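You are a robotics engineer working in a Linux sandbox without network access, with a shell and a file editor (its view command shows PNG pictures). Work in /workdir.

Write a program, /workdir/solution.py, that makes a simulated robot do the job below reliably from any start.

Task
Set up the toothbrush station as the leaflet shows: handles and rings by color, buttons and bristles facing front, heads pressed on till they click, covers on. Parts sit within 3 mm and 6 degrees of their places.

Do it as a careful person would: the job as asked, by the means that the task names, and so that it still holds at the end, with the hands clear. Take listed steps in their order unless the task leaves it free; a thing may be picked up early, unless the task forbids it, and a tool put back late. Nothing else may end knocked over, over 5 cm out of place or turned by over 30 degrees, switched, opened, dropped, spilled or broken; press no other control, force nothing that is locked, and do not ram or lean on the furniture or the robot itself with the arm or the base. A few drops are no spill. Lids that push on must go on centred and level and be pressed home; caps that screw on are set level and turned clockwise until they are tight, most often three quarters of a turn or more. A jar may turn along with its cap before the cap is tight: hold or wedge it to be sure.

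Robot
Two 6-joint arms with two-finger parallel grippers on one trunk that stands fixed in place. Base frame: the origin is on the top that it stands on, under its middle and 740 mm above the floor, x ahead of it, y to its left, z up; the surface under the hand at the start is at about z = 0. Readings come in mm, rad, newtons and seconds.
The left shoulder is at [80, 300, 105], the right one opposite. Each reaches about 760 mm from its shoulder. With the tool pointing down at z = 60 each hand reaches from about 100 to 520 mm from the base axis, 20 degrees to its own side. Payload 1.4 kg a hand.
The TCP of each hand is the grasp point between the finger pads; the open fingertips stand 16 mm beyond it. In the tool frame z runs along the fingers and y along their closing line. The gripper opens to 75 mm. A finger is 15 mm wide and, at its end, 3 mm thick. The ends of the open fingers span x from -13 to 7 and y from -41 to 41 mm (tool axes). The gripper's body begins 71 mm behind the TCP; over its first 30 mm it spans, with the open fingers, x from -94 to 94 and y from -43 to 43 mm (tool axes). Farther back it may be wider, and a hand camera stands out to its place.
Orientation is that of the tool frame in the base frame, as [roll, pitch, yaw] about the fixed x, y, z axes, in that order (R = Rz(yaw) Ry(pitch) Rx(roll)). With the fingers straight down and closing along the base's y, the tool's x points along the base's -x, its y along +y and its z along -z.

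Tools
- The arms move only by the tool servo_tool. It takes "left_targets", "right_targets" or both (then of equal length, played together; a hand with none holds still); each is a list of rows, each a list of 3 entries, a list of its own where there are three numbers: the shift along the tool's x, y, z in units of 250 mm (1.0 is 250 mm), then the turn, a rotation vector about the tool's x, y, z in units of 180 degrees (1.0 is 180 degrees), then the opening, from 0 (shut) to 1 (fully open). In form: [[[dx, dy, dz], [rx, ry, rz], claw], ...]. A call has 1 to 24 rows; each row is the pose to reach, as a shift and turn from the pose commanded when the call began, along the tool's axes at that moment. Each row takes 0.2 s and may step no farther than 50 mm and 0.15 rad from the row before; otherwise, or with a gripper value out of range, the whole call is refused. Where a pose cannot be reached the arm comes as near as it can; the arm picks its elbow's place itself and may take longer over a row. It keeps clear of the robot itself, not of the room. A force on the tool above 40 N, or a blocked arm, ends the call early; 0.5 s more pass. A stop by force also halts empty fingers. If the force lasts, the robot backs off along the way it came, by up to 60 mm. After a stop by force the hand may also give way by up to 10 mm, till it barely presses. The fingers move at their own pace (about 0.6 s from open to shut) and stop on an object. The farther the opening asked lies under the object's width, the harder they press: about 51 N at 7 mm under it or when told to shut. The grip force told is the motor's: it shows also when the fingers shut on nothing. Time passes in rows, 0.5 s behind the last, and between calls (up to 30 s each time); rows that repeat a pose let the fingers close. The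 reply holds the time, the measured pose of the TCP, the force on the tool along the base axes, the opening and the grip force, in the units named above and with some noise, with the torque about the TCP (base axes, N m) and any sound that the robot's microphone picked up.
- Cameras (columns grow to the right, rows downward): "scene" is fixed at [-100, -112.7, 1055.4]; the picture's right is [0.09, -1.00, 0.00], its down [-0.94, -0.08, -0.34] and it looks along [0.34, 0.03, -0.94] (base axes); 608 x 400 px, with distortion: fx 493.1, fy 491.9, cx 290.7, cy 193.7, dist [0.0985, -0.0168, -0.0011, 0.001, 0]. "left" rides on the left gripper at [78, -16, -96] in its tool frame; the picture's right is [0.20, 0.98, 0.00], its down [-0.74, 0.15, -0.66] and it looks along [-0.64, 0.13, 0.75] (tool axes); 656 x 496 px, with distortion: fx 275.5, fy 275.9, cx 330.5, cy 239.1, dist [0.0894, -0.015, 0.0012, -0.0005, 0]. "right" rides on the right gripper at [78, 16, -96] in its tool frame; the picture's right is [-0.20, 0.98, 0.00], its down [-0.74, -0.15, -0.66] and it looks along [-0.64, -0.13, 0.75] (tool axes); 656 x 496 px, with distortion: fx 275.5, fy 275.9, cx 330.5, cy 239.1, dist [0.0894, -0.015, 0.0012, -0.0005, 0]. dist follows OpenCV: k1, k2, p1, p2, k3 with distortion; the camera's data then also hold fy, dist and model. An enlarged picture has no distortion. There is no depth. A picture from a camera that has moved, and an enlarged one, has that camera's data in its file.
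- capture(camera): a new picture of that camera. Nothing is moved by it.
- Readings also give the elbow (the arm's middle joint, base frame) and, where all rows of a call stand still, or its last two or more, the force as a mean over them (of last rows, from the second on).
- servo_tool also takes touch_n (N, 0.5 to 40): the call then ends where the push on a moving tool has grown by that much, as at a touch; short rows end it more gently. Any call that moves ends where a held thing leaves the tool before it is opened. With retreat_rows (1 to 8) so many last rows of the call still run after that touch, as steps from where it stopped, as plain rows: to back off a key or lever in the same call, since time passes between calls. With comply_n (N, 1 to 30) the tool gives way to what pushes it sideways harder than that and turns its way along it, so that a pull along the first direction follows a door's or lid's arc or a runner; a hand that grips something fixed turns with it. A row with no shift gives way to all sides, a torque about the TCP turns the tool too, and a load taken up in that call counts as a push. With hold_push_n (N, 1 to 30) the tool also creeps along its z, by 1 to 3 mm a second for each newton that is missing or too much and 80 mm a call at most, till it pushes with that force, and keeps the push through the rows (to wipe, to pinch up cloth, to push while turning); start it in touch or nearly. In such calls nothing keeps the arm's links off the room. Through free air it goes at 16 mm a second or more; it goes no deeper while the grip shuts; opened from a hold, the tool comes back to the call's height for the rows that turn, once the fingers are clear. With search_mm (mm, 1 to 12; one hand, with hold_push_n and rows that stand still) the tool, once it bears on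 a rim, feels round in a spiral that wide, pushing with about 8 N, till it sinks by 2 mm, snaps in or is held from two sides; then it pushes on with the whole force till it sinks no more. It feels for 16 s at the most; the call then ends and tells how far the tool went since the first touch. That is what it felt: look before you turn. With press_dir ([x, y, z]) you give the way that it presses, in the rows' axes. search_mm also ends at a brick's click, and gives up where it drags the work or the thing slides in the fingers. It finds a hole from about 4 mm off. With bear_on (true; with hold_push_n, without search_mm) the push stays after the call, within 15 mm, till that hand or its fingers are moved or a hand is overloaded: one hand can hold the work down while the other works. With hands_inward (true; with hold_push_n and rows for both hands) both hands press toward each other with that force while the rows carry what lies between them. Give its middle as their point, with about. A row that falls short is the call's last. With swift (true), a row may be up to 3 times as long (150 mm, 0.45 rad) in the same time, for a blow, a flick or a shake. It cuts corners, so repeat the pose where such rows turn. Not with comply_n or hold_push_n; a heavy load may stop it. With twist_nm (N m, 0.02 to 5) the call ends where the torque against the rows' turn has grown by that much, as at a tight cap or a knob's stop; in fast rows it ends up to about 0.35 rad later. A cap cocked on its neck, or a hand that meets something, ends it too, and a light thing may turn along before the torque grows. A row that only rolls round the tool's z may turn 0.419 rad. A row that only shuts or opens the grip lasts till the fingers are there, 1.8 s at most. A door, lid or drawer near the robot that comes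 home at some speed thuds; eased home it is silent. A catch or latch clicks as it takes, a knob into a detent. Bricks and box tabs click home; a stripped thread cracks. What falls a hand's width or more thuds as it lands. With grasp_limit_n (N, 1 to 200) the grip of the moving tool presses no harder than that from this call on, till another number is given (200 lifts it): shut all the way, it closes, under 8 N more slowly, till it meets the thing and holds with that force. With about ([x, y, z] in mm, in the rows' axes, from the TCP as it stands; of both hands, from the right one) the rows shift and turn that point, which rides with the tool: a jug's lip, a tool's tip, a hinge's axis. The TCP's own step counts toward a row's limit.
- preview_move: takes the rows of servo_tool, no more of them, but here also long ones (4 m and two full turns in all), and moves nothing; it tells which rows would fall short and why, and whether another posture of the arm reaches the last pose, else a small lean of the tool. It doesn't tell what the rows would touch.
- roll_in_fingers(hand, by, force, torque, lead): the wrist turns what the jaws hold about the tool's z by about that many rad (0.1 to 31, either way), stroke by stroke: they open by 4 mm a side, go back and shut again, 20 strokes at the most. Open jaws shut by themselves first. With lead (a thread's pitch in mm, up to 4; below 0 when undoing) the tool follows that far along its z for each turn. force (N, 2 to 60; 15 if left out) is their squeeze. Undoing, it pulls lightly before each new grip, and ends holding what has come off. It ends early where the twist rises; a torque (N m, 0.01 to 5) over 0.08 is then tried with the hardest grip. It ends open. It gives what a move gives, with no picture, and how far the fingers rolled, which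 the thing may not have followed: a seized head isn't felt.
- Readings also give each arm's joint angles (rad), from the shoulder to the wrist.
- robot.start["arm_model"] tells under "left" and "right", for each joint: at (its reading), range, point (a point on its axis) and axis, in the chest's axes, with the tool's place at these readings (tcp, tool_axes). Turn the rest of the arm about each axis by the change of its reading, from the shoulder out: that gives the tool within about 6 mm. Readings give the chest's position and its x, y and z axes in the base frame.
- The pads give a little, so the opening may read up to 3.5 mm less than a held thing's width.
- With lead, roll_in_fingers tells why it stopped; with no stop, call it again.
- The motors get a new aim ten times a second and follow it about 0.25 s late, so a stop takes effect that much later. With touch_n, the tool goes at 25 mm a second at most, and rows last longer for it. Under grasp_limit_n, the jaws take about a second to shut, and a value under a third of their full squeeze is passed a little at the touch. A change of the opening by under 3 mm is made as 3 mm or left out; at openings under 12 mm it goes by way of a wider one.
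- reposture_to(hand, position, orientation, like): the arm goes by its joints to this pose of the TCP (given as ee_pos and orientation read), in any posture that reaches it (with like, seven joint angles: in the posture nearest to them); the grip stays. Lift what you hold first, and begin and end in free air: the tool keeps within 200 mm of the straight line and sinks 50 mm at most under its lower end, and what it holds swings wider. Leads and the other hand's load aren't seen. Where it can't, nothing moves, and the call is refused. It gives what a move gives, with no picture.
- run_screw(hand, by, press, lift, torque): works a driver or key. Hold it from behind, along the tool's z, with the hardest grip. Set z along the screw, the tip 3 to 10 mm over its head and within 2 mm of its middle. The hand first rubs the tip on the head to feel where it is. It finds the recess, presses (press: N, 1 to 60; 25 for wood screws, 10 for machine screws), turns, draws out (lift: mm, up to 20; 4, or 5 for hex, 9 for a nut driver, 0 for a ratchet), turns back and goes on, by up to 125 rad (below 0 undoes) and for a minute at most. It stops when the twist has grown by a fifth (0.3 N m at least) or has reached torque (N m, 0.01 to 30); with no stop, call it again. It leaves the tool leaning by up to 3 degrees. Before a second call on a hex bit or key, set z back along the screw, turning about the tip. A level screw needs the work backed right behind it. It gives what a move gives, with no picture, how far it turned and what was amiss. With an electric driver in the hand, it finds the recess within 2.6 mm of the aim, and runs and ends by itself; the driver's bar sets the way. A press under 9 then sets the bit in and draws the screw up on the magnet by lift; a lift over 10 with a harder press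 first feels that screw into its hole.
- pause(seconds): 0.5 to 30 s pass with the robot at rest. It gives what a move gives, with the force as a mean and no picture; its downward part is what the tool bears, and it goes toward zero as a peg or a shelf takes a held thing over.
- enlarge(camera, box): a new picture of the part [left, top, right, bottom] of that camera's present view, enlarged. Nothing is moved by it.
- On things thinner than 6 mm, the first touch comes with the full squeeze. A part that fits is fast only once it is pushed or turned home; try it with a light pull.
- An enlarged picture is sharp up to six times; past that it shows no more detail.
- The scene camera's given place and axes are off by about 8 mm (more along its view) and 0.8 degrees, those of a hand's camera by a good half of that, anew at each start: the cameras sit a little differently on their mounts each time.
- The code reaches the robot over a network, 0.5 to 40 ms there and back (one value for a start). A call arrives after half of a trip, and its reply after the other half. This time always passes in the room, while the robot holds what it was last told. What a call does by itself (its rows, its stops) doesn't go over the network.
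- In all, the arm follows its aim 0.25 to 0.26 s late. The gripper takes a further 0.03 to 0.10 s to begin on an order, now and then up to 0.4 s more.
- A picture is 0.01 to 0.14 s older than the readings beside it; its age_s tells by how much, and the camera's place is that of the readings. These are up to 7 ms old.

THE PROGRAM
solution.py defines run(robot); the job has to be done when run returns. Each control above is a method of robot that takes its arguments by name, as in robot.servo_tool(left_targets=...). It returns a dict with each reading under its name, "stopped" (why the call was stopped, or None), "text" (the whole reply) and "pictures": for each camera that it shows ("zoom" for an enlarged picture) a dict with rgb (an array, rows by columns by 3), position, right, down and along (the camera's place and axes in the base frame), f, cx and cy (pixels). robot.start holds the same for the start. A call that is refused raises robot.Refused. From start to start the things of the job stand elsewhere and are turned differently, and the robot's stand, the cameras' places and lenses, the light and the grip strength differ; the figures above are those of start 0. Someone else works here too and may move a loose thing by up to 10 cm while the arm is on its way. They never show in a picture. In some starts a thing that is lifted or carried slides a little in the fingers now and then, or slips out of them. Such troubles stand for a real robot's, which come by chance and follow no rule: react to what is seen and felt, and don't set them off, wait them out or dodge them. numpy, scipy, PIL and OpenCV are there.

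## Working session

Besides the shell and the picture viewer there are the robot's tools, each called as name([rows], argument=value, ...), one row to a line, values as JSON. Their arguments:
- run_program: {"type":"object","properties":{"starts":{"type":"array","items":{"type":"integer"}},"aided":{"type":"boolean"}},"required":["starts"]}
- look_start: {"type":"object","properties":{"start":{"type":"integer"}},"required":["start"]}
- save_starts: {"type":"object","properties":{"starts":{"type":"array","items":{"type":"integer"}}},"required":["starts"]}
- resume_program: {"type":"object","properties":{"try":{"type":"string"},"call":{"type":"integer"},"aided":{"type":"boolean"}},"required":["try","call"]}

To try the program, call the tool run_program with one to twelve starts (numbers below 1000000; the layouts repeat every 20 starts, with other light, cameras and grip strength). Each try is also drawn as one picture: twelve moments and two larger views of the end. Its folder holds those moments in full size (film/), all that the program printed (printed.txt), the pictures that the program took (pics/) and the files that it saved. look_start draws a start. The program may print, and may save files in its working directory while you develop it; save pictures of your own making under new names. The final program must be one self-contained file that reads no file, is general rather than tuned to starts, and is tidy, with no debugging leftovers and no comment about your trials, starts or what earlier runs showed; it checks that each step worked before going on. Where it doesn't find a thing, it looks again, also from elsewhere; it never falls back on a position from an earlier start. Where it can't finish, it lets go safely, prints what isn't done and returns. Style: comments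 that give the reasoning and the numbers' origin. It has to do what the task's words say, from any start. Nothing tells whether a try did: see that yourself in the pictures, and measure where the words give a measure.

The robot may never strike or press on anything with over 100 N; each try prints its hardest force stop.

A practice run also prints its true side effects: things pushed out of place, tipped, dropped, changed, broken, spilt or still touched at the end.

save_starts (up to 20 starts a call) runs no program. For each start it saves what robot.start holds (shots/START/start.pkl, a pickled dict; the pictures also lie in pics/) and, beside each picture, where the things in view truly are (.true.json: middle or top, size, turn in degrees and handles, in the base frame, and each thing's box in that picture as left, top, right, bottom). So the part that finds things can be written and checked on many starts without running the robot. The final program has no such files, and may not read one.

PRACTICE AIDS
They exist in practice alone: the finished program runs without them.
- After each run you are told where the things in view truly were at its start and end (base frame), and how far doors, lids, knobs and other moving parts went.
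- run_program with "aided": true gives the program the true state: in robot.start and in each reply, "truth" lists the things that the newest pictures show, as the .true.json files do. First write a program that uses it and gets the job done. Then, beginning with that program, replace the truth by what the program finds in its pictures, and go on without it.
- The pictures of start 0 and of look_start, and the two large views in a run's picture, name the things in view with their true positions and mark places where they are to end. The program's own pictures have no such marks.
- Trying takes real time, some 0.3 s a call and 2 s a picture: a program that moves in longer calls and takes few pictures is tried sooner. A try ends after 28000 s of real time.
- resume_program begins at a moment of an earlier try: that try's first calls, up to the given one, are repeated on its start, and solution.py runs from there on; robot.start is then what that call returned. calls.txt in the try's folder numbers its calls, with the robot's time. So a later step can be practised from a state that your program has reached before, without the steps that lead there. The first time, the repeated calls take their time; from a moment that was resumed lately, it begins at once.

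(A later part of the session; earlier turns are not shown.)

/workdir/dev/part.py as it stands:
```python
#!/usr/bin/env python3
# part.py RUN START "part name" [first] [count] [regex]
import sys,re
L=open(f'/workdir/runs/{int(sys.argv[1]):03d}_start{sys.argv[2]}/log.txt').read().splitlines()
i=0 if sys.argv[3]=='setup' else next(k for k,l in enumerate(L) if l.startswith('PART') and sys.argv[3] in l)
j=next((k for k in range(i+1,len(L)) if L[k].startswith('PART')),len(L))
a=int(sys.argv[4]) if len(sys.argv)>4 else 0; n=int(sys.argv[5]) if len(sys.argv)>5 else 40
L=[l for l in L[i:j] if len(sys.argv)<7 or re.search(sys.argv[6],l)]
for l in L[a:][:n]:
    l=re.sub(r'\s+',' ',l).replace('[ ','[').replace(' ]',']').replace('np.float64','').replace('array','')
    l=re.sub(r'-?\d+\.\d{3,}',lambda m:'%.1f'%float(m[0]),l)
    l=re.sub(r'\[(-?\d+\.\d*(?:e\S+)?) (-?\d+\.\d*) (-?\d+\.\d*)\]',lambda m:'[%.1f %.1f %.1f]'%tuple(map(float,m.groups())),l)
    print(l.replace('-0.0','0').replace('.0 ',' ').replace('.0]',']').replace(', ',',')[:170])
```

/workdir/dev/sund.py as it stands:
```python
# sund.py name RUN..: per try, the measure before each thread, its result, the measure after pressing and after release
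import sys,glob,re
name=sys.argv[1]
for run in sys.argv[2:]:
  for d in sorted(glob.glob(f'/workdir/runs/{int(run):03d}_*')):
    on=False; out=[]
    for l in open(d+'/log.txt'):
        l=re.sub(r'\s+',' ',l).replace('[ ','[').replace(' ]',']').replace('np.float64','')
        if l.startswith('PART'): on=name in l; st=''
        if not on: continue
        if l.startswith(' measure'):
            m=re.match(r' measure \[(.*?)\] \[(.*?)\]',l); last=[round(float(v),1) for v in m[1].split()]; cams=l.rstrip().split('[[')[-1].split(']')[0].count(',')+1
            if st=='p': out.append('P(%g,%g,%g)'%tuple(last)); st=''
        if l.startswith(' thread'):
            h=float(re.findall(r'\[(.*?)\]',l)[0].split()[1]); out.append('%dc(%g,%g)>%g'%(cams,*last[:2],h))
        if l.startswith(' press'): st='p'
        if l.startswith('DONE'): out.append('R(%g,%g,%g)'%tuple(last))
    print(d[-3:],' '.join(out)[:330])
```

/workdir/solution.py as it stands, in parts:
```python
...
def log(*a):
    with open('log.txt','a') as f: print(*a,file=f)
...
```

```bash
cd /workdir; python3 - <<'EOF'
import glob,re,collections,numpy as np
D=collections.defaultdict(list)
for d in sorted(glob.glob('/workdir/runs/03[79]_*')+glob.glob('/workdir/runs/04[12]_*')):
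    try: L=open(d+'/log.txt')
    except: continue
    cur='setup'
    for l in L:
        if l.startswith('PART'): cur=([k for k in ('head','cover','handle',' ring','insert','tumbler','paste','floss') if k in l]+['?'])[0]
        if l.startswith('  gripped'): D[cur].append(float(l.split()[1]))
for k,v in D.items(): print(k,len(v),sorted(collections.Counter(v).items()))
EOF
sed -n 14,22p src/c_shapes.py
```

```text
handle 176 [(24.8, 23), (24.9, 15), (25.0, 87), (25.1, 29), (25.2, 22)]
 ring 177 [(19.4, 5), (19.5, 14), (19.6, 27), (19.7, 5), (19.8, 16), (19.9, 18), (20.0, 10), (20.1, 6), (20.2, 27), (20.3, 20), (20.4, 19), (20.5, 7), (20.6, 3)]
head 177 [(9.4, 1), (9.8, 2), (10.1, 3), (10.2, 2), (10.3, 3), (10.4, 14), (10.5, 14), (10.6, 16), (10.7, 41), (10.8, 32), (10.9, 32), (11.0, 5), (11.1, 2), (11.2, 8), (11.5, 1), (11.6, 1)]
cover 221 [(18.6, 2), (18.7, 27), (18.8, 22), (18.9, 63), (19.0, 53), (19.1, 36), (19.2, 7), (21.6, 2), (21.7, 1), (21.8, 6), (22.0, 1), (22.1, 1)]
insert 88 [(18.2, 1), (18.3, 2), (18.4, 4), (18.5, 12), (18.6, 7), (18.7, 4), (20.2, 2), (20.3, 3), (20.4, 14), (20.5, 21), (20.6, 6), (20.7, 9), (57.9, 1), (58.0, 1), (58.1, 1)]
tumbler 97 [(46.4, 2), (46.5, 7), (46.6, 14), (46.7, 4), (46.8, 10), (46.9, 4), (47.0, 3), (47.1, 2), (47.2, 18), (47.3, 10), (47.4, 11), (47.5, 7), (47.6, 5)]
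paste 83 [(36.2, 1), (36.3, 3), (36.4, 3), (36.5, 7), (36.6, 14), (36.7, 20), (36.8, 7), (36.9, 10), (37.0, 5), (37.1, 9), (37.2, 3), (37.4, 1)]
floss 82 [(36.6, 4), (36.7, 11), (36.8, 15), (36.9, 14), (37.0, 19), (37.1, 19)]
STATION += [Piece(slab(size, (12, 17), at=at)) for size, at in  # the fence round the insert's place
            (((184, 3.5), (0, 2.7)), ((184, 3.5), (0, -61.9)), ((3.5, 68), (-90.3, -29.6)), ((3.5, 68), (90.3, -29.6)))]


def finger_section(z, far, thick, side):
    return [[x, side * y, z] for x in (far, 7.0) for y in (0.0, thick)]


# A finger in the tool's frame, shut: a slim tip whose outline is traced, and the wedge behind it.
```

```bash
cd /workdir; cat src/h_station.py | sed -n '/^def drag_station/,$p'; sed -n '/^def find_station/,/^def /p' src/f_calibrate.py; sed -n '/^def zone/,/^$/p' src/*.py
```

```text
def drag_station(bench, waypoints):
    """Grips the station's bar with the right hand and slides it toward the last waypoint, as far as
    the wrist can roll."""
    arm, station = bench.right, bench.station
    path = [station.pose]
    for waypoint in waypoints:
        distance, angle = gap(path[-1], waypoint)
        path += [blend(path[-1], waypoint, share)
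                 for share in np.linspace(0, 1, int(max(distance / 12, angle / 0.09)) + 2)[1:]]
    # The tips go 15 mm down the bar's sides, which keeps them 4 mm over the fence.
    grips = [hand_pose(ROW_MIDDLE + UP, azimuth, 0) for azimuth in (0, 180)]
    space = bench.space(arm, [station, bench.zones.get("station")])

    def steps(grip):
        for i, where in enumerate(path):
            q, mark = space.comfortable(where @ grip)
            if mark < 0.3 or space.clearance(q, 60 if i else 75) < 5:
                return i
        return len(path)

    grip = max(grips, key=steps)
    path = path[:steps(grip)]
    if len(path) < 2:
        raise Trouble("the station's bar can't be gripped")
    bench.travel(arm, shifted(station.pose @ grip, 55 * UP), 75)
    seen = Thing(STATION, station.pose)
    picture = arm.look()
    fit([(picture, seen)], [Freedom(seen, (5, 5, 3), (1, 1, 2), carry(seen.pose, ROW_MIDDLE))], (6, 4, 2, 1))
    if picture.support(seen)[0] < 0.5:
        return
    goal = upright(seen.pose[:3, 3], yaw_of(seen.pose)) @ grip
    arm.settle(shifted(goal, 25 * UP), within=2)
    # A grip that is wider than the bar has caught the fence after all.
    for rise in (0, 4):
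        arm.grip(75)
        arm.move(shifted(goal, rise * UP), step=8)
        arm.grip(0)
        if arm.opening < 60:
            break
    log('gripped',arm.opening, seen.pose[:3,3],station.pose[:3,3],len(path))
    bench.last_drag = len(bench.sightings)
    if abs(arm.opening - 56) < 5:
        with contextlib.suppress(Blocked):
            pull_along(arm, [shifted(where @ grip, (arm.tool[2, 3] - (path[0] @ grip)[2, 3]) * UP) for where in path])
        station.pose = upright((arm.tool @ inverse(grip))[:3, 3] * [1, 1, 0], yaw_of(arm.tool @ inverse(grip)))
    arm.relax()
    arm.grip(75)
    arm.move(shifted(arm.tool, 55 * UP), step=15)


def place_station(bench):
    """Slides the station on the table until it faces the brush tray."""
    goal = station_goal(bench)
    # Turning, it sweeps a circle of 152 mm: that fits between the trays, the trunk and the leaflet.
    hub = np.array([240.0, goal[1, 3] - 77.0, 0])
    for attempt in range(8):
        now = bench.station.pose
        distance, angle = gap(now, goal)
        log('station',now[:3,3],yaw_of(now),'goal',goal[:3,3])
        # The soft arm can't make the last small corrections, and the work doesn't depend on them.
        if distance < 6 + 2 * attempt and angle < np.radians(3 + attempt / 2):
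            return
        turning = [upright(hub, yaw_of(now)), upright(hub, 180)] if angle > np.radians(12) else []
        with contextlib.suppress(Blocked):  # the next grip goes on from wherever this one has got to
            drag_station(bench, turning + [goal])
        bench.locate_station(bench.right)
    raise Trouble("the station can't be turned toward the tray")


def fetch_station_back(bench):
    """Slides the station back if it has been moved while it is still empty. Loaded, it is worked on where it is."""
    if not any(part.seated for part in bench.parts) and gap(bench.station.pose, station_goal(bench))[0] > 30:
        bench.park(bench.left)
        place_station(bench)
        bench.park(bench.right)


def set_up(bench):
    left, right = bench.arms
    if not bench.wake(right, [(260, -110), (260, -40), (260, -200), (200, -110), (320, -110)]):
        raise Trouble("the station can't be found")
    bench.calibrate(right, [(130, -45, 20), (130, 45, 20), (150, 0, 42), (90, 0, 8)])
    bench.park(right)
    bench.wake(left, [carry(bench.station.pose, ROW_MIDDLE)[:2] + [0, shift] for shift in (0, 60, 120)])
    bench.calibrate(left, [(170, -30, 35), (150, 25, 30)])
    for arm in (right, left, right):
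        if not bench.tied:
            bench.park(bench.other(arm))
            bench.locate_station(arm)
    bench.park(right)
    survey_handles(bench)
    bench.park(left)
    place_station(bench)
    survey(bench, right, bench.sundries, "sundries",
           [(SUNDRIES_GROUND + [*shift, 30], 165, turn) for shift, turn in
            (((15, 20), 0), ((15, -80), 0), ((-60, 70), -35), ((40, -20), 35), ((-50, -90), 25), ((0, 110), -35))])
    del bench.zones["station"]
    bench.calibrate(left, [(130, -20, 20), (140, -45, 38), (120, 25, 25), (70, -10, 30)])
    fetch_station_back(bench)
    survey_handles(bench)  # again, now that the arm is known better
    survey(bench, left, bench.rings + bench.covers + bench.heads, "brushes",
           [(carry(bench.tray.pose, [*place, 20]), 140, turn) for place, turn in
            (((0, -115), 15), ((0, -30), 15), ((-50, -170), -30), ((50, -170), 40), ((-70, -90), 20), ((70, -90), 0))])
def find_station(picture, load=()):
    """The station's pose, from at least three of its rings in one picture, or None.

    load lists the things that stand on it, with their poses in its frame."""
    spots = {colour: picture.spots(colour + " print", 40, (BAR_TOP, BAR_TOP), (260, -110), 270, 29)[:3]
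             for colour in COLOURS}
    guesses = []
    for i, j in itertools.combinations(range(4), 2):
        for (_, a), (_, b) in itertools.product(spots[COLOURS[i]], spots[COLOURS[j]]):
            pitch = (b - a) / (j - i)
            score = sum(max([s for s, place in spots[colour] if np.linalg.norm(place - a - (k - i) * pitch) < 9],
                            default=0) for k, colour in enumerate(COLOURS))
            if 50 < np.linalg.norm(pitch) < 80:
                guesses.append((score + 0.01 * (j - i), a + (1.5 - i) * pitch + BAR_TOP * UP, pitch))
    for _, middle, pitch in sorted(guesses, key=first, reverse=True)[:3]:
        # A wrong pitch tells that the camera is higher or lower than it was thought to be.
        middle = picture.eye + (middle - picture.eye) * 64 / np.linalg.norm(pitch)
        station = Thing(STATION, upright(middle, np.degrees(np.arctan2(pitch[1], pitch[0]))) @ pose(-ROW_MIDDLE))
        things = [station] + [Thing(thing.pieces, station.pose @ thing.pose) for thing in load]
        fit([(picture, thing) for thing in things], [Freedom(things, 15, 4, middle)], (7, 5, 3, 2, 1, 1))
        # The rings' inner edges blur into the sockets. A handle leaves little of its ring in view, but stands in for it.
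        station.pieces = [piece for piece in STATION if not piece.hole]
        shares = [max(picture.support(thing, things, [colour, colour + " print"])[0] for thing in things)
                  for colour in COLOURS]
        if sum(share > 0.7 for share in shares) >= 3:
            return station.pose
    return None


def cast_of(picture, station):
def zone(xs, ys, height, lean=0.0):
    """A block to keep out of, whose near face may lean away by lean mm for each mm of height."""
    return Thing([Piece([[x + lean * z, y, z] for x in xs for y in ys for z in (0, height)])], np.eye(4))
```

```bash
cd /workdir; for d in runs/037_* runs/039_* runs/041_* runs/042_*; do awk -v d=$d '/^PART/{p=$0} /^  sight/{if(p)print d,p}' $d/log.txt; done | uniq -c; cat dev/job.py; cat dev/devbuild.py | head -30
```

```text
      2 runs/042_start127 PART cover of the orange brush
def report(bench,part):
    """truth of a part against its carrier (aided runs)"""
    seen=getattr(bench.left.robot,'seen',None)
    if seen:
        near=[t for t in seen if np.linalg.norm(np.array(t['centre'][:2])-part.pose[:2,3])<30 or 'station' in t['name']]
        log('  TRUTH',[(t['name'].split()[-1],*[round(v) for v in t['centre']],round(t['yaw']),t['tilt']) for t in near])
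_fit_part,_set_up,_run,_inspect=fit_part,set_up,run,inspect
def fit_part(bench,part):
    log('PART',part.name); why=_fit_part(bench,part); log('DONE' if why is None else 'FAILED',part.name,why)
    if part.pose is not None: report(bench,part)
    checkpoint(bench,'p%d'%bench.parts.index(part)+('' if why is None else 'f'))
    return why
def set_up(bench):
    if bench.station.pose is None: _set_up(bench); checkpoint(bench,'setup')
def inspect(bench):
    log('PART inspect'); _inspect(bench); checkpoint(bench,'inspect')
def full(robot,path=None):
    """the real run(), from the start or from a checkpoint"""
    global Bench
    if path:
        bench=restore(robot,path); refresh(bench); spy=bench.left.robot; cls=Bench
        def again(robot):
            global Bench
            Bench=cls; return bench
        Bench=again
    else: spy=Spy(robot)
    _run(spy); log('END',spy.n,spy.last.get('clock'))
def refresh(bench):
    """take over the present class constants and shapes"""
    fresh=[Handle(c,bench.station) for c in COLOURS]; ins=Insert(bench.station)
    fresh=fresh+[Ring(h) for h in fresh]+[Head(h) for h in fresh]+[Cover(Head(h)) for h in fresh]+[ins,Tumbler(ins),Paste(ins),Floss(ins)]
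    for old,new in zip(bench.parts,fresh):
        if not hasattr(old,'lost'): old.lost=old.pose is None
        for k,v in vars(new).items():
            if k not in ('pose','carrier','seat','seated','lost')+('snapped',)*hasattr(old,'snapped')+('dropped',)*hasattr(old,'dropped'): setattr(old,k,v)
    bench.tray.pieces=TRAY; bench.station.pieces=STATION
    for t in (bench.tray,bench.station): t.height=36
    for a in bench.arms:
        if not hasattr(a,'shunned'): a.shunned=[]; a.correction=np.eye(4)
    bench.steps=[bench.handles,bench.rings,bench.heads,bench.covers]+[[p] for p in bench.sundries]
# src/*.py + logging harness -> one self-contained dev solution.py (reads no file; writes log.txt, looks/, *.ckpt)
import glob,ast
text=''.join(open(f).read() for f in sorted(glob.glob('/workdir/src/*.py')))
text+='''
import sys,time,pickle,glob,os
np.set_printoptions(precision=2,suppress=True,linewidth=200)
def log(*a):
    with open('log.txt','a') as f: print(*a,file=f)
'''
def without(path,names):
    s=open(path).read(); t=ast.parse(s)
    return '\n'.join(ast.get_source_segment(s,n) for n in t.body if getattr(n,'name','') not in names)+'\n'
text+=without('/workdir/dev/harness.py',('restore','rundir','load','looks'))
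text+=without('/workdir/dev/job.py',('full','refresh'))
text+='''
@guarded
def run(robot):
    spy=Spy(robot); _run(spy); log('END',spy.n,spy.last.get('clock'))
'''
ast.parse(text); open('/workdir/solution.py','w').write(text)
```

```bash
cd /workdir; python3 dev/sund.py tumbler 42 | cut -c1-420; python3 dev/sund.py insert 42 | cut -c1-520;  python3 dev/part.py 042 130 "drip insert" 0 100 | cut -c1-150 | grep -v "^ measure" | head -50
```

```text
121 2c(1.1,-1)>5.1 P(-0.1,-1.3,0.5) R(0.9,-0.5,-0.9)
122 2c(0.8,-1)>4.2 P(0.6,-0.9,-0.5) R(0.9,-1.3,-0.5)
123 2c(0.3,-1.2)>2.7 P(-0,-1.4,0.8) R(0.1,-0.2,-0.4)
124 2c(0.6,-1.1)>2.4 P(0.9,-0.3,-0.2) R(0.5,-0.8,-0.8)
125 2c(0.3,-1.1)>2.4 P(0.7,-1.8,0.5) R(0.4,-1.9,-0.2)
126 1c(1,-3.6)>4.4 P(-0.7,-1.5,1.9) 2c(0.8,-1.3)>3.3 P(0.5,-1.3,3) 2c(0.4,-1.2)>3.2 P(0.6,0,1) 2c(0.9,-1)>3.7 P(1.6,-3.7,-1.6) R(1.6,-2.9,-0.2)
127 
128 1c(1,-1.3)>2.2 P(0.7,-0.7,0.6) R(0.8,-0.1,-0.6)
129 2c(0.3,-0.9)>3.9 P(0.1,-1.6,0.7) R(0.4,-0.2,-0.2)
130 2c(0.7,-0.7)>2.7 P(1.6,-0.7,1.2) R(0.6,-0.6,-0.3)
131 2c(0.8,-1.6)>2.8 P(-0.1,-1.2,0.2) R(0.2,-0.2,-0.3)
132 2c(0.6,-0.8)>2.1 P(0.8,-2.2,0.6) R(0.9,-0.9,-0.1)
121 2c(0.2,-0.5)>1.6 P(0.2,-1.1,-0.3) R(0.3,-0.7,-0.7)
122 2c(0.1,-0.2)>0.5 P(0.4,0.2,-0.5) R(0.4,0.2,-0.7)
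123 2c(0.5,-0.7)>0.1 P(0.1,-0.7,-0.3) R(0.1,-0.4,-0.8)
124 2c(0.3,-0.8)>0.1 P(-0.3,-0.8,-0.5) R(-0.4,-0.6,-0.7)
125 2c(0.1,-0.1)>0.8 P(0.7,-0.5,0.3) R(0.3,-0.5,-0.5)
126 2c(0.2,-0.5)>-0 P(0.5,-1,0.1) R(0.5,-0.7,0.1)
127 
128 2c(0.4,-0.1)>0.6 P(-0.4,-0.2,-0.3) R(-0.5,-0.1,-0.6)
129 2c(-0.1,-0.6)>3.9 2c(-0.2,-0.7)>0.6 P(-0.3,-0.1,-0.2) R(-0.3,0,-0.5)
130 2c(1.6,0.3)>4.4 2c(0.1,-0.3)>4.7 2c(0.4,-0.9)>4.1 2c(0,-0.3)>4.4 2c(1,-2.2)>3.9 2c(1,-0.2)>4.5 2c(-0.6,-0.5)>4.7 2c(0.8,-2.5)>1.4 P(-1.1,-1.4,-0.6) R(-1.1,-0.8,-1.1)
131 2c(0.3,-0.7)>1.2 P(0.1,0.1,-0.3) R(0.1,0.2,-0.7)
132 2c(0.2,-0.4)>0.2 P(-0,-1.7,-0.9) R(0.5,-1,-1.1)
PART drip insert
 restage right drip insert 4.8 ((180.0),(34.0)) [479 7.8 0] -120.0
 round 4 of 4 [5 2.1 -1.8] [0.3 -0.7 0.3] [] 1 927
 examine drip insert [238.4 -441.9 2.3] 95.4 0.4 moved [-0.1 0.2 0.4] [-0.1 -0.3 0] 0.93 False 928
 examine drip insert [238.2 -441.6 2] 95.7 0.6 moved [-0.2 0.3 -0.3] [-0.1 -0.2 0.3] 0.97 False 932
 gripped 58.1 [0.1 0.4 -0.7] ((-84.6),(34.1)) 76.7
 examine drip insert [236.4 -440.1 39.6] 95.6 0.4 moved [0.1 -0.1 0.1] [-0.2 -0.1 0] 0.89 False 936
 round 0 of 0 [0 0 0] [0 0 0] [] 0 939
 examine drip insert [479.6 4.1 46] -120.8 0.2 moved [0.2 0.5 -0.1] [0.3 0 0] 0.92 False 940
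 plan 3.57 ((90.0),(34.0)) ((-88.9),(34.0))
 round 1 of 1 [-0.6 -0.4 -0.1] [0 -0.1 0] [] 0.1 950
 examine drip insert [480.2 8.4 0.1] -120.3 0.1 moved [0 0.5 0.1] [0.1 -0.1 0.1] 0.95 False 951
 examine drip insert [479.7 7.5 0.1] -120.5 0.4 moved [-0.5 -0.9 -0.1] [0.2 0.3 -0.2] 0.97 False 956
 gripped 20.4 [-0.9 0.6 -0.3] ((-30.5),(34.0)) 39.6
 examine drip insert [474.3 11.3 31.5] -120.3 3 moved [0 0.6 0.7] [0.4 0.5 0.2] 0.92 False 962
 examine drip insert [472.3 12.9 37.4] -120.5 3.9 moved [-0.1 0.2 0.1] [0 0.1 -0.1] 0.94 False 964
 post ((1.7),([139.13,-161.44,91.84]),((21.0),(32.0)))
 round 8 of 8 [-0.9 0.6 -3.2] [-0.6 -0.4 0] [] 0 966
 watch [1 0 0.9] 0.92 967
 round 3 of 7 [-1.1 2.5 -4.6] [0.2 0 0.6] [] 0 969
 round 2 of 7 [5.2 -6.8 -0.1] [0.4 0.7 0.2] [] 0 969
 round 5 of 7 [-1.1 2.4 0.8] [0.7 0 0.6] [] 0 969
 examine drip insert [213.7 12.9 31.4] -178.1 1.5 moved [-0.3 -0.1 -0.1] [-0.1 -0.2 0.3] 0.84 True 970
 thread 5 0 0 [1.3 4.4] [-0.2 -0.1 0.4]
 thread 5 0 0 [3.3 4.7] [-1.4 1.6 -0.9]
 thread 5 0.7 0 [1.1 4.1] [-1.3 -0.3 -0.2]
 thread 5 -0.6 0 [0.7 4.4] [-1.5 -0.2 0.3]
 thread 5 1.5 0 [0.9 3.9] [-0.1 -0.5 0.7]
 thread 5 0 0.7 [2.6 4.5] [-1.6 0.2 -0.4]
 thread 5 0 -0.7 [1.3 4.7] [-1.9 0.4 0.8]
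 thread 5 2.3 0 [0.9 1.4] [-1.2 0.5 -0.8]
 press 6 [-2.1 -2.1 -0.7] [1 -2.2 1.6] 20.4 False
 press 11 [-2.9 -3.2 -2] [-0.3 -2.5 6.6] 20.4 False
 askew 0.2
DONE drip insert None
 TRUTH [('station',214,-18,18,-177,0),('insert',213,11,20,-177,0)]
CHECKPOINT p16 call 1132 clock None {'servo_tool': (633,2770),'capture': (76,139),'enlarge': (423,781)} cpu 179
```

```bash
cd /workdir; python3 dev/part.py 042 126 "tumbler" 12 60 | cut -c1-190; python3 dev/part.py 042 125 "head of the green" 14 40 | cut -c1-190
```

```text
 examine tumbler [279.8 171.2 4.1] -124.7 1.4 moved [-0.7 -0.2 -0.7] [0.4 0.8 -0.5] 1.12 False 1011
 gripped 47.2 [0.2 0.5 1.2] ((-34.7),(37.6)) 65.8
 examine tumbler [279.2 171 48.7] -124.8 0.8 moved [-0.8 0.3 0.8] [-0.1 -0.3 -0.1] 1.1 False 1015
 post ((1.65),([236.98,-98.66,116.76]),((29.4),(44.0)))
 round 4 of 7 [-1.3 0.2 -1.3] [-0.4 -0.7 0.4] [] 0 1018
 watch [1.2 0.7 0] 0.96 1019
 round 7 of 7 [1.4 1.9 1] [-0.5 0 -0.2] [] 0 1021
 examine tumbler [271.7 62 48.8] 178.9 0.2 moved [-0.2 1 0.2] [0.5 -0.1 -0.1] 1.03 False 1022
 measure [-0.9 -0.2 30.1] [0.5 -0.2 -0.7] moved [0.2 0 0.4] [-0.3 -1.4 -1.2] [-0.5 0.7 -0.2] [0 0 0] [[0.81,0.6],[0.98,0.93]] 1023
 measure [0.4 -0.1 13.6] [0 0 -0.7] moved [-0.1 0.1 0.5] [0.4 0 -0.5] [-0.3 0 -0.6] [0 0 0] [[0.66,0.73],[0.95,0.95]] 1029
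 measure [0.2 -1.2 13.4] [-0.4 -0.1 0.4] moved [0 0 0.2] [-0.3 -0.4 0.3] [-0.2 -0.1 -0.6] [0 0 0] [[0.58,0.78],[0.99,0.97]] 1034
 measure [0.5 -1.1 13.7] [-0.4 -0.2 0.7] moved [-0.1 0 0.1] [0 0.2 -0.1] [-0.3 0 -0.4] [0 0 0] [[0.54,0.75],[0.95,0.94]] 1039
 measure [0.9 -2.7 11.5] [-1 -0.6 0.4] moved [1.9 -0.3 1.1] [0 0.5 0] [-2.3 -1.1 0.9] [0 0 0] [[0.54,0.65],[0.96,0.73]] 1039
 measure [0.4 -1.5 12.7] [-0.6 -0.2 -0.4] moved [0.6 -0.1 1.1] [0 0.6 0.1] [-0.2 0.4 -0.5] [0 0 0] [[0.5,0.51],[0.98,0.92]] 1039
 measure [0.6 -1.8 14.2] [-0.5 -0.1 0.8] moved [-0.1 0 -0.2] [0 0.5 0] [0 0 0] [0 0 0] [[0.55],[0.96]] 1039
 measure [1 -3.6 12.1] [-1.2 -0.4 0.6] moved [2 -0.3 0.8] [0 0.8 0.2] [0 0 0] [0 0 0] [[0.56],[0.95]] 1039
 thread 11.5 0 0 [0.7 4.4] [1.7 -0.3 -0.2]
 press 5 [0.2 -2 0.5] [0.1 -1.3 1.8] 47.2 False
 measure [-0.7 -1.5 1.9] [-0.2 0.5 0.1] moved [-0.5 0.1 -0.3] [0.2 0.1 0.3] [-0.3 0 -0.6] [0 0 0] [[0.76,0.85],[1.0,0.98]] 1045
 measure [0.7 -1.1 14.3] [-0.3 -0.1 0.5] moved [0.4 -0.1 0.4] [0.1 0.1 -0.2] [-0.1 -0.1 -0.3] [0 0 0] [[0.49,0.76],[0.97,0.97]] 1050
 measure [0.8 -1.3 12.5] [-0.7 -0.5 0] moved [1.6 -0.3 1] [0.1 -0.2 -0.4] [0.5 1.6 -0.7] [0 0 0] [[0.57,0.68],[0.92,0.97]] 1050
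 thread 11.5 0 0 [0.8 3.3] [0.4 -0.4 -1]
 press 5 [1.8 -2.4 -0.5] [0.3 -2.2 1.6] 47.2 False
 measure [0.5 -1.3 3] [0.3 0.2 0.2] moved [-1.2 0.2 -1.1] [0.2 0.5 1.2] [-0.1 -0.2 0.4] [0 0 -0.1] [[0.73,0.82],[0.98,0.95]] 1056
 measure [0.9 -1.5 14.1] [-0.4 0.2 0.3] moved [0.2 -0.1 0.3] [-0.2 0.1 0] [0 -0.1 -0.1] [0 0 0] [[0.54,0.75],[0.94,0.97]] 1061
 measure [1.2 -2.8 11.9] [-1 -0.2 0] moved [2.2 -0.4 1.2] [-0.2 0.1 0.1] [-2 -1.3 1.2] [0 0 0] [[0.56,0.63],[0.93,0.7]] 1061
 measure [1.3 -0.3 15.7] [0 0.3 -0.3] moved [-0.4 0.1 0.1] [-0.3 -0.4 0.2] [0.4 -0.3 -0.4] [0 0 0] [[0.52,0.67],[0.97,0.9]] 1066
 measure [1.4 3.5 12.2] [-0.4 0 0.6] moved [-0.5 -0.1 0.4] [-0.1 -4.7 -2.9] [3 0.2 -1.2] [0 0 0] [[0.51,0.75],[0.46,0.5]] 1066
 measure [1.1 -0.2 17.1] [-3.2 2.1 -0.1] moved [-3.9 -1.2 1.5] [-0.5 -0.3 0.3] [1.1 -0.2 -0.9] [0 0 0] [[0.53,0.65],[0.97,0.95]] 1066
 measure [1.6 -1.1 16.6] [-0.1 0.4 -0.3] moved [-0.5 0 -0.3] [-0.4 0.1 0.5] [0 0 0] [0 0 0] [[0.6],[0.95]] 1066
 measure [1.5 0.2 17.7] [0.4 0.4 -0.3] moved [-1.8 0.1 -0.6] [-0.4 0.2 0.7] [0 0 0] [0 0 0] [[0.64],[0.93]] 1066
 measure [0.4 -1.2 14.9] [0.2 0.4 0.2] moved [0 0 -0.1] [0.4 0 0] [-0.1 -0.1 -0.3] [0 0 0] [[0.56,0.64],[0.98,0.95]] 1071
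 thread 11.5 0 0 [0.8 3.2] [0.7 -0.1 -1]
 press 5 [1.7 -1.1 -0.3] [-0.2 -0.2 3.9] 47.2 False
 measure [0.6 0 1] [2.1 -0.5 0] moved [0.7 0.4 -1.2] [0.3 0.3 0] [-0.1 0.1 -0.2] [0 0 0] [[0.51,0.76],[0.98,0.98]] 1077
 measure [0.5 -0.7 0.9] [1.4 -0.4 -0.2] moved [0.8 0.4 -1.3] [0.3 0.3 -0.1] [-6 -9.2 4.8] [0 0 0] [[0.43,0.59],[0.99,0.88]] 1077
 measure [0.7 2.1 -0.3] [6.9 -1.1 0.5] moved [4.3 0.8 -1.4] [0.3 0.3 -0.1] [-1.2 -1.4 0.8] [0 0 0] [[0.52,0.6],[0.99,0.98]] 1077
 measure [0.3 -1.1 1.7] [0.3 -0.1 -0.2] moved [-0.5 0.2 -1.5] [0.3 0.3 0] [0 0 0] [0 0 0] [[0.55],[0.98]] 1077
 measure [0.3 -1.1 1.9] [0.3 0 -0.2] moved [-0.5 0.2 -1.6] [0.3 0.4 0] [0 0 0] [0 0 0] [[0.55],[0.98]] 1077
 TROUBLE the tumbler doesn't go onto its place 1079
 round 3 of 4 [2.1 0.5 2.7] [-0.1 0.1 -0.5] [] 0 1081
 examine tumbler [306.1 189.1 54.7] -120.4 0.9 moved [-0.6 -0.1 1.3] [0.2 1.2 0] 1.07 False 1082
 plan 3.81 ((90.0),(38.0)) ((-90.2),(38.4))
 round 4 of 5 [2.1 0.5 2.8] [-0.2 0 -0.4] [([0.79,-0.67,0.05])] 0.5 1092
 examine tumbler [308.8 186.4 5.1] -121.6 0.5 moved [-0.9 0.5 0.9] [0.2 0.2 -1.1] 1.17 False 1093
 examine tumbler [308.4 186.1 4.9] -121.8 1.3 moved [-0.4 -0.3 -0.3] [0.2 0.8 -0.2] 1.08 False 1096
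 gripped 47.2 [0.1 -0.7 0.9] ((-31.7),(37.8)) 65.8
 examine tumbler [306.4 187.2 45.4] -122.1 2.9 moved [-1.7 0.2 0.3] [0.3 1.1 -0.2] 1.04 False 1100
 post ((1.24),([246.6 ,-87.19,79.4]),((30.1),(56.0)))
 round 5 of 8 [-2.1 0.2 -1.7] [-0.3 0 1.2] [] 0 1102
 watch [-1.1 0.8 1.2] 0.61 1103
 round 6 of 7 [0.6 1.5 1.4] [-0.2 -0.2 -0.3] [] 0 1105
 examine tumbler [272 63.6 48.8] 179.6 1.6 moved [0 1.6 1] [-0.1 -0.5 -0.1] 1.05 False 1106
 measure [-1.6 -2.1 30.6] [0.9 0.7 -0.3] moved [0.3 0 0.4] [0 -0.9 -0.3] [1.4 0.3 -0.3] [0 0 0] [[0.85,0.9],[0.98,0.8]] 1107
 measure [-0.5 -0.7 15.1] [0.1 0.3 -0.1] moved [0 0 0.1] [1 0 -0.1] [-0.1 0 -0.7] [0 0 0] [[0.69,0.58],[0.98,0.67]] 1112
 measure [0.8 -1.4 14.7] [-0.3 -0.2 0.8] moved [0 -0.1 -0.3] [0.1 0.3 0.1] [-0.4 0.1 -0.6] [0 0 0] [[0.69,0.54],[0.95,0.68]] 1116
 measure [1.5 -3 12.1] [-0.8 -0.1 0.9] moved [2.5 -0.5 1] [0.1 -0.1 -0.1] [-1 1.4 -0.9] [0 0 0] [[0.47,0.59],[0.97,nan]] 1116
 measure [0.9 -1.5 9.9] [-0.4 0 0.9] moved [3.2 -0.3 3.4] [0.1 0.2 -0.1] [-0.6 0 -0.7] [0 0 0] [[0.6,0.72],[0.97,nan]] 1116
 measure [0.9 -1 14.1] [0 -0.1 1.1] moved [0 0 -0.2] [0 0.4 0.4] [-0.5 0.1 -0.5] [0 0 0] [[0.57,0.56],[0.92,nan]] 1121
 thread 11.5 0 0 [2. 3.7] [1.9 -0.4 0.3]
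 measure [0.1 0.4 21.7] [0.9 0.1 0.6] moved [0 0 0] [0 -0.2 -0.3] [0.3 0.5 0.3] [0 0 0] [[0.98,0.96],[0.68,0.82]] 626
 measure [0 0.5 21.6] [1.1 0.3 0.4] moved [0.1 0 0] [-0.1 -0.1 -0.1] [0.3 0.4 0.3] [0 0 0] [[0.98,0.99],[0.69,0.83]] 631
 measure [0.1 0.6 21.7] [1.2 0.3 0.4] moved [0.1 0 0] [-0.1 -0.2 0] [0.2 0.4 0.3] [0 0 0] [[0.97,0.99],[0.68,0.83]] 636
 measure [-0.1 0.1 20.7] [1.2 0.6 0.1] moved [0.1 0 0] [0 -0.1 -0.2] [0.1 0.2 0.3] [0 0 0] [[0.95,0.92],[0.69,0.85]] 641
 thread 18.2 0 0 [0.5 13.5] [-0.9 1.3 -1.8]
 press 8 [2.3 -2 9.7] [1.6 -2.6 6.6] 10.8 False
 press 8 [3.7 -4.5 5.3] [-0.1 -0.3 7.8] 10.8 False
 press 8 [1.7 -0.9 4.1] [1.1 -1.9 9.7] 10.8 False
 press 14 [3.2 -2.1 1.7] [0 -0.3 13.6] 11 False
 press 19 [4.9 -4.2 -3.7] [0.1 -0.6 18.3] 11 True
 measure [0.7 0 -0.4] [-0.7 -0.2 -0.5] moved [-0.5 0.1 0.5] [1.5 0.2 0] [-0.2 0.5 0.6] [0 0 0] [[0.85,0.87],[0.67,0.94]] 650
 askew -0.9
 measure [0.8 0.5 -0.1] [-0.9 0.6 -3.5] moved [0.6 0 0.2] [-1.2 0.1 0.5] [0.3 0.3 0.6] [0 0 0] [[0.9,0.78],[0.71,0.94]] 655
 TROUBLE the head of the green brush doesn't sit right 656
 post ((2.0),([107.22,-94.79,234.4]),((39.8),(44.0)))
 round 9 of 10 [-3.4 -0.5 -2] [-0.8 0.2 0.8] [] 0.3 660
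 watch [-0.3 -0.7 -0.2] 0.93 661
 round 6 of 7 [-1.3 0.8 -1.4] [1.1 0.5 -0.4] [] 0.6 663
 examine head of the green brush [182.6 -3.2 131.9] 174.5 1.1 moved [-0.1 -2.4 -1.3] [-0.2 0.5 -0.2] 0.88 False 664
 examine head of the green brush [182.1 -1.3 132.8] 175.7 2.1 moved [-0.5 1.9 0.9] [1.1 0 1.2] 0.87 False 667
 gripped 10.6 [0.3 0 -0.5] ((-94.1),(34.2)) 29.4
 measure [0.7 0.1 -0.2] [-2.1 -0.1 1] moved [0.7 -0.2 -0.4] [-0.1 0.2 0.5] [-0.4 -0.3 -0.6] [0 0 0] [[0.88,0.84],[0.7,0.94]] 671
 askew -2.1
 measure [0.6 0.2 -0.2] [-1.9 -0.1 1.1] moved [0 0 0.1] [0.7 -0.3 -0.2] [-0.1 -0.2 -0.1] [0 0 0] [[0.92,0.8],[0.7,0.92]] 674
 askew 0.1
 measure [0.5 0.3 0.3] [-0.8 0.6 -0.1] moved [1.3 -0.2 0.3] [-0.9 -0.1 0.2] [-0.1 -0.2 -0.1] [0 0 0] [[0.89,0.81],[0.72,0.94]] 679
DONE head of the green brush None
 TRUTH [('station',223,32,18,177,0),('handle',190,-4,82,177,0),('ring',190,-4,129,158,0)]
CHECKPOINT p10 call 680 clock None {'servo_tool': (385,1547),'capture': (59,117),'enlarge': (236,419)} cpu 121
```

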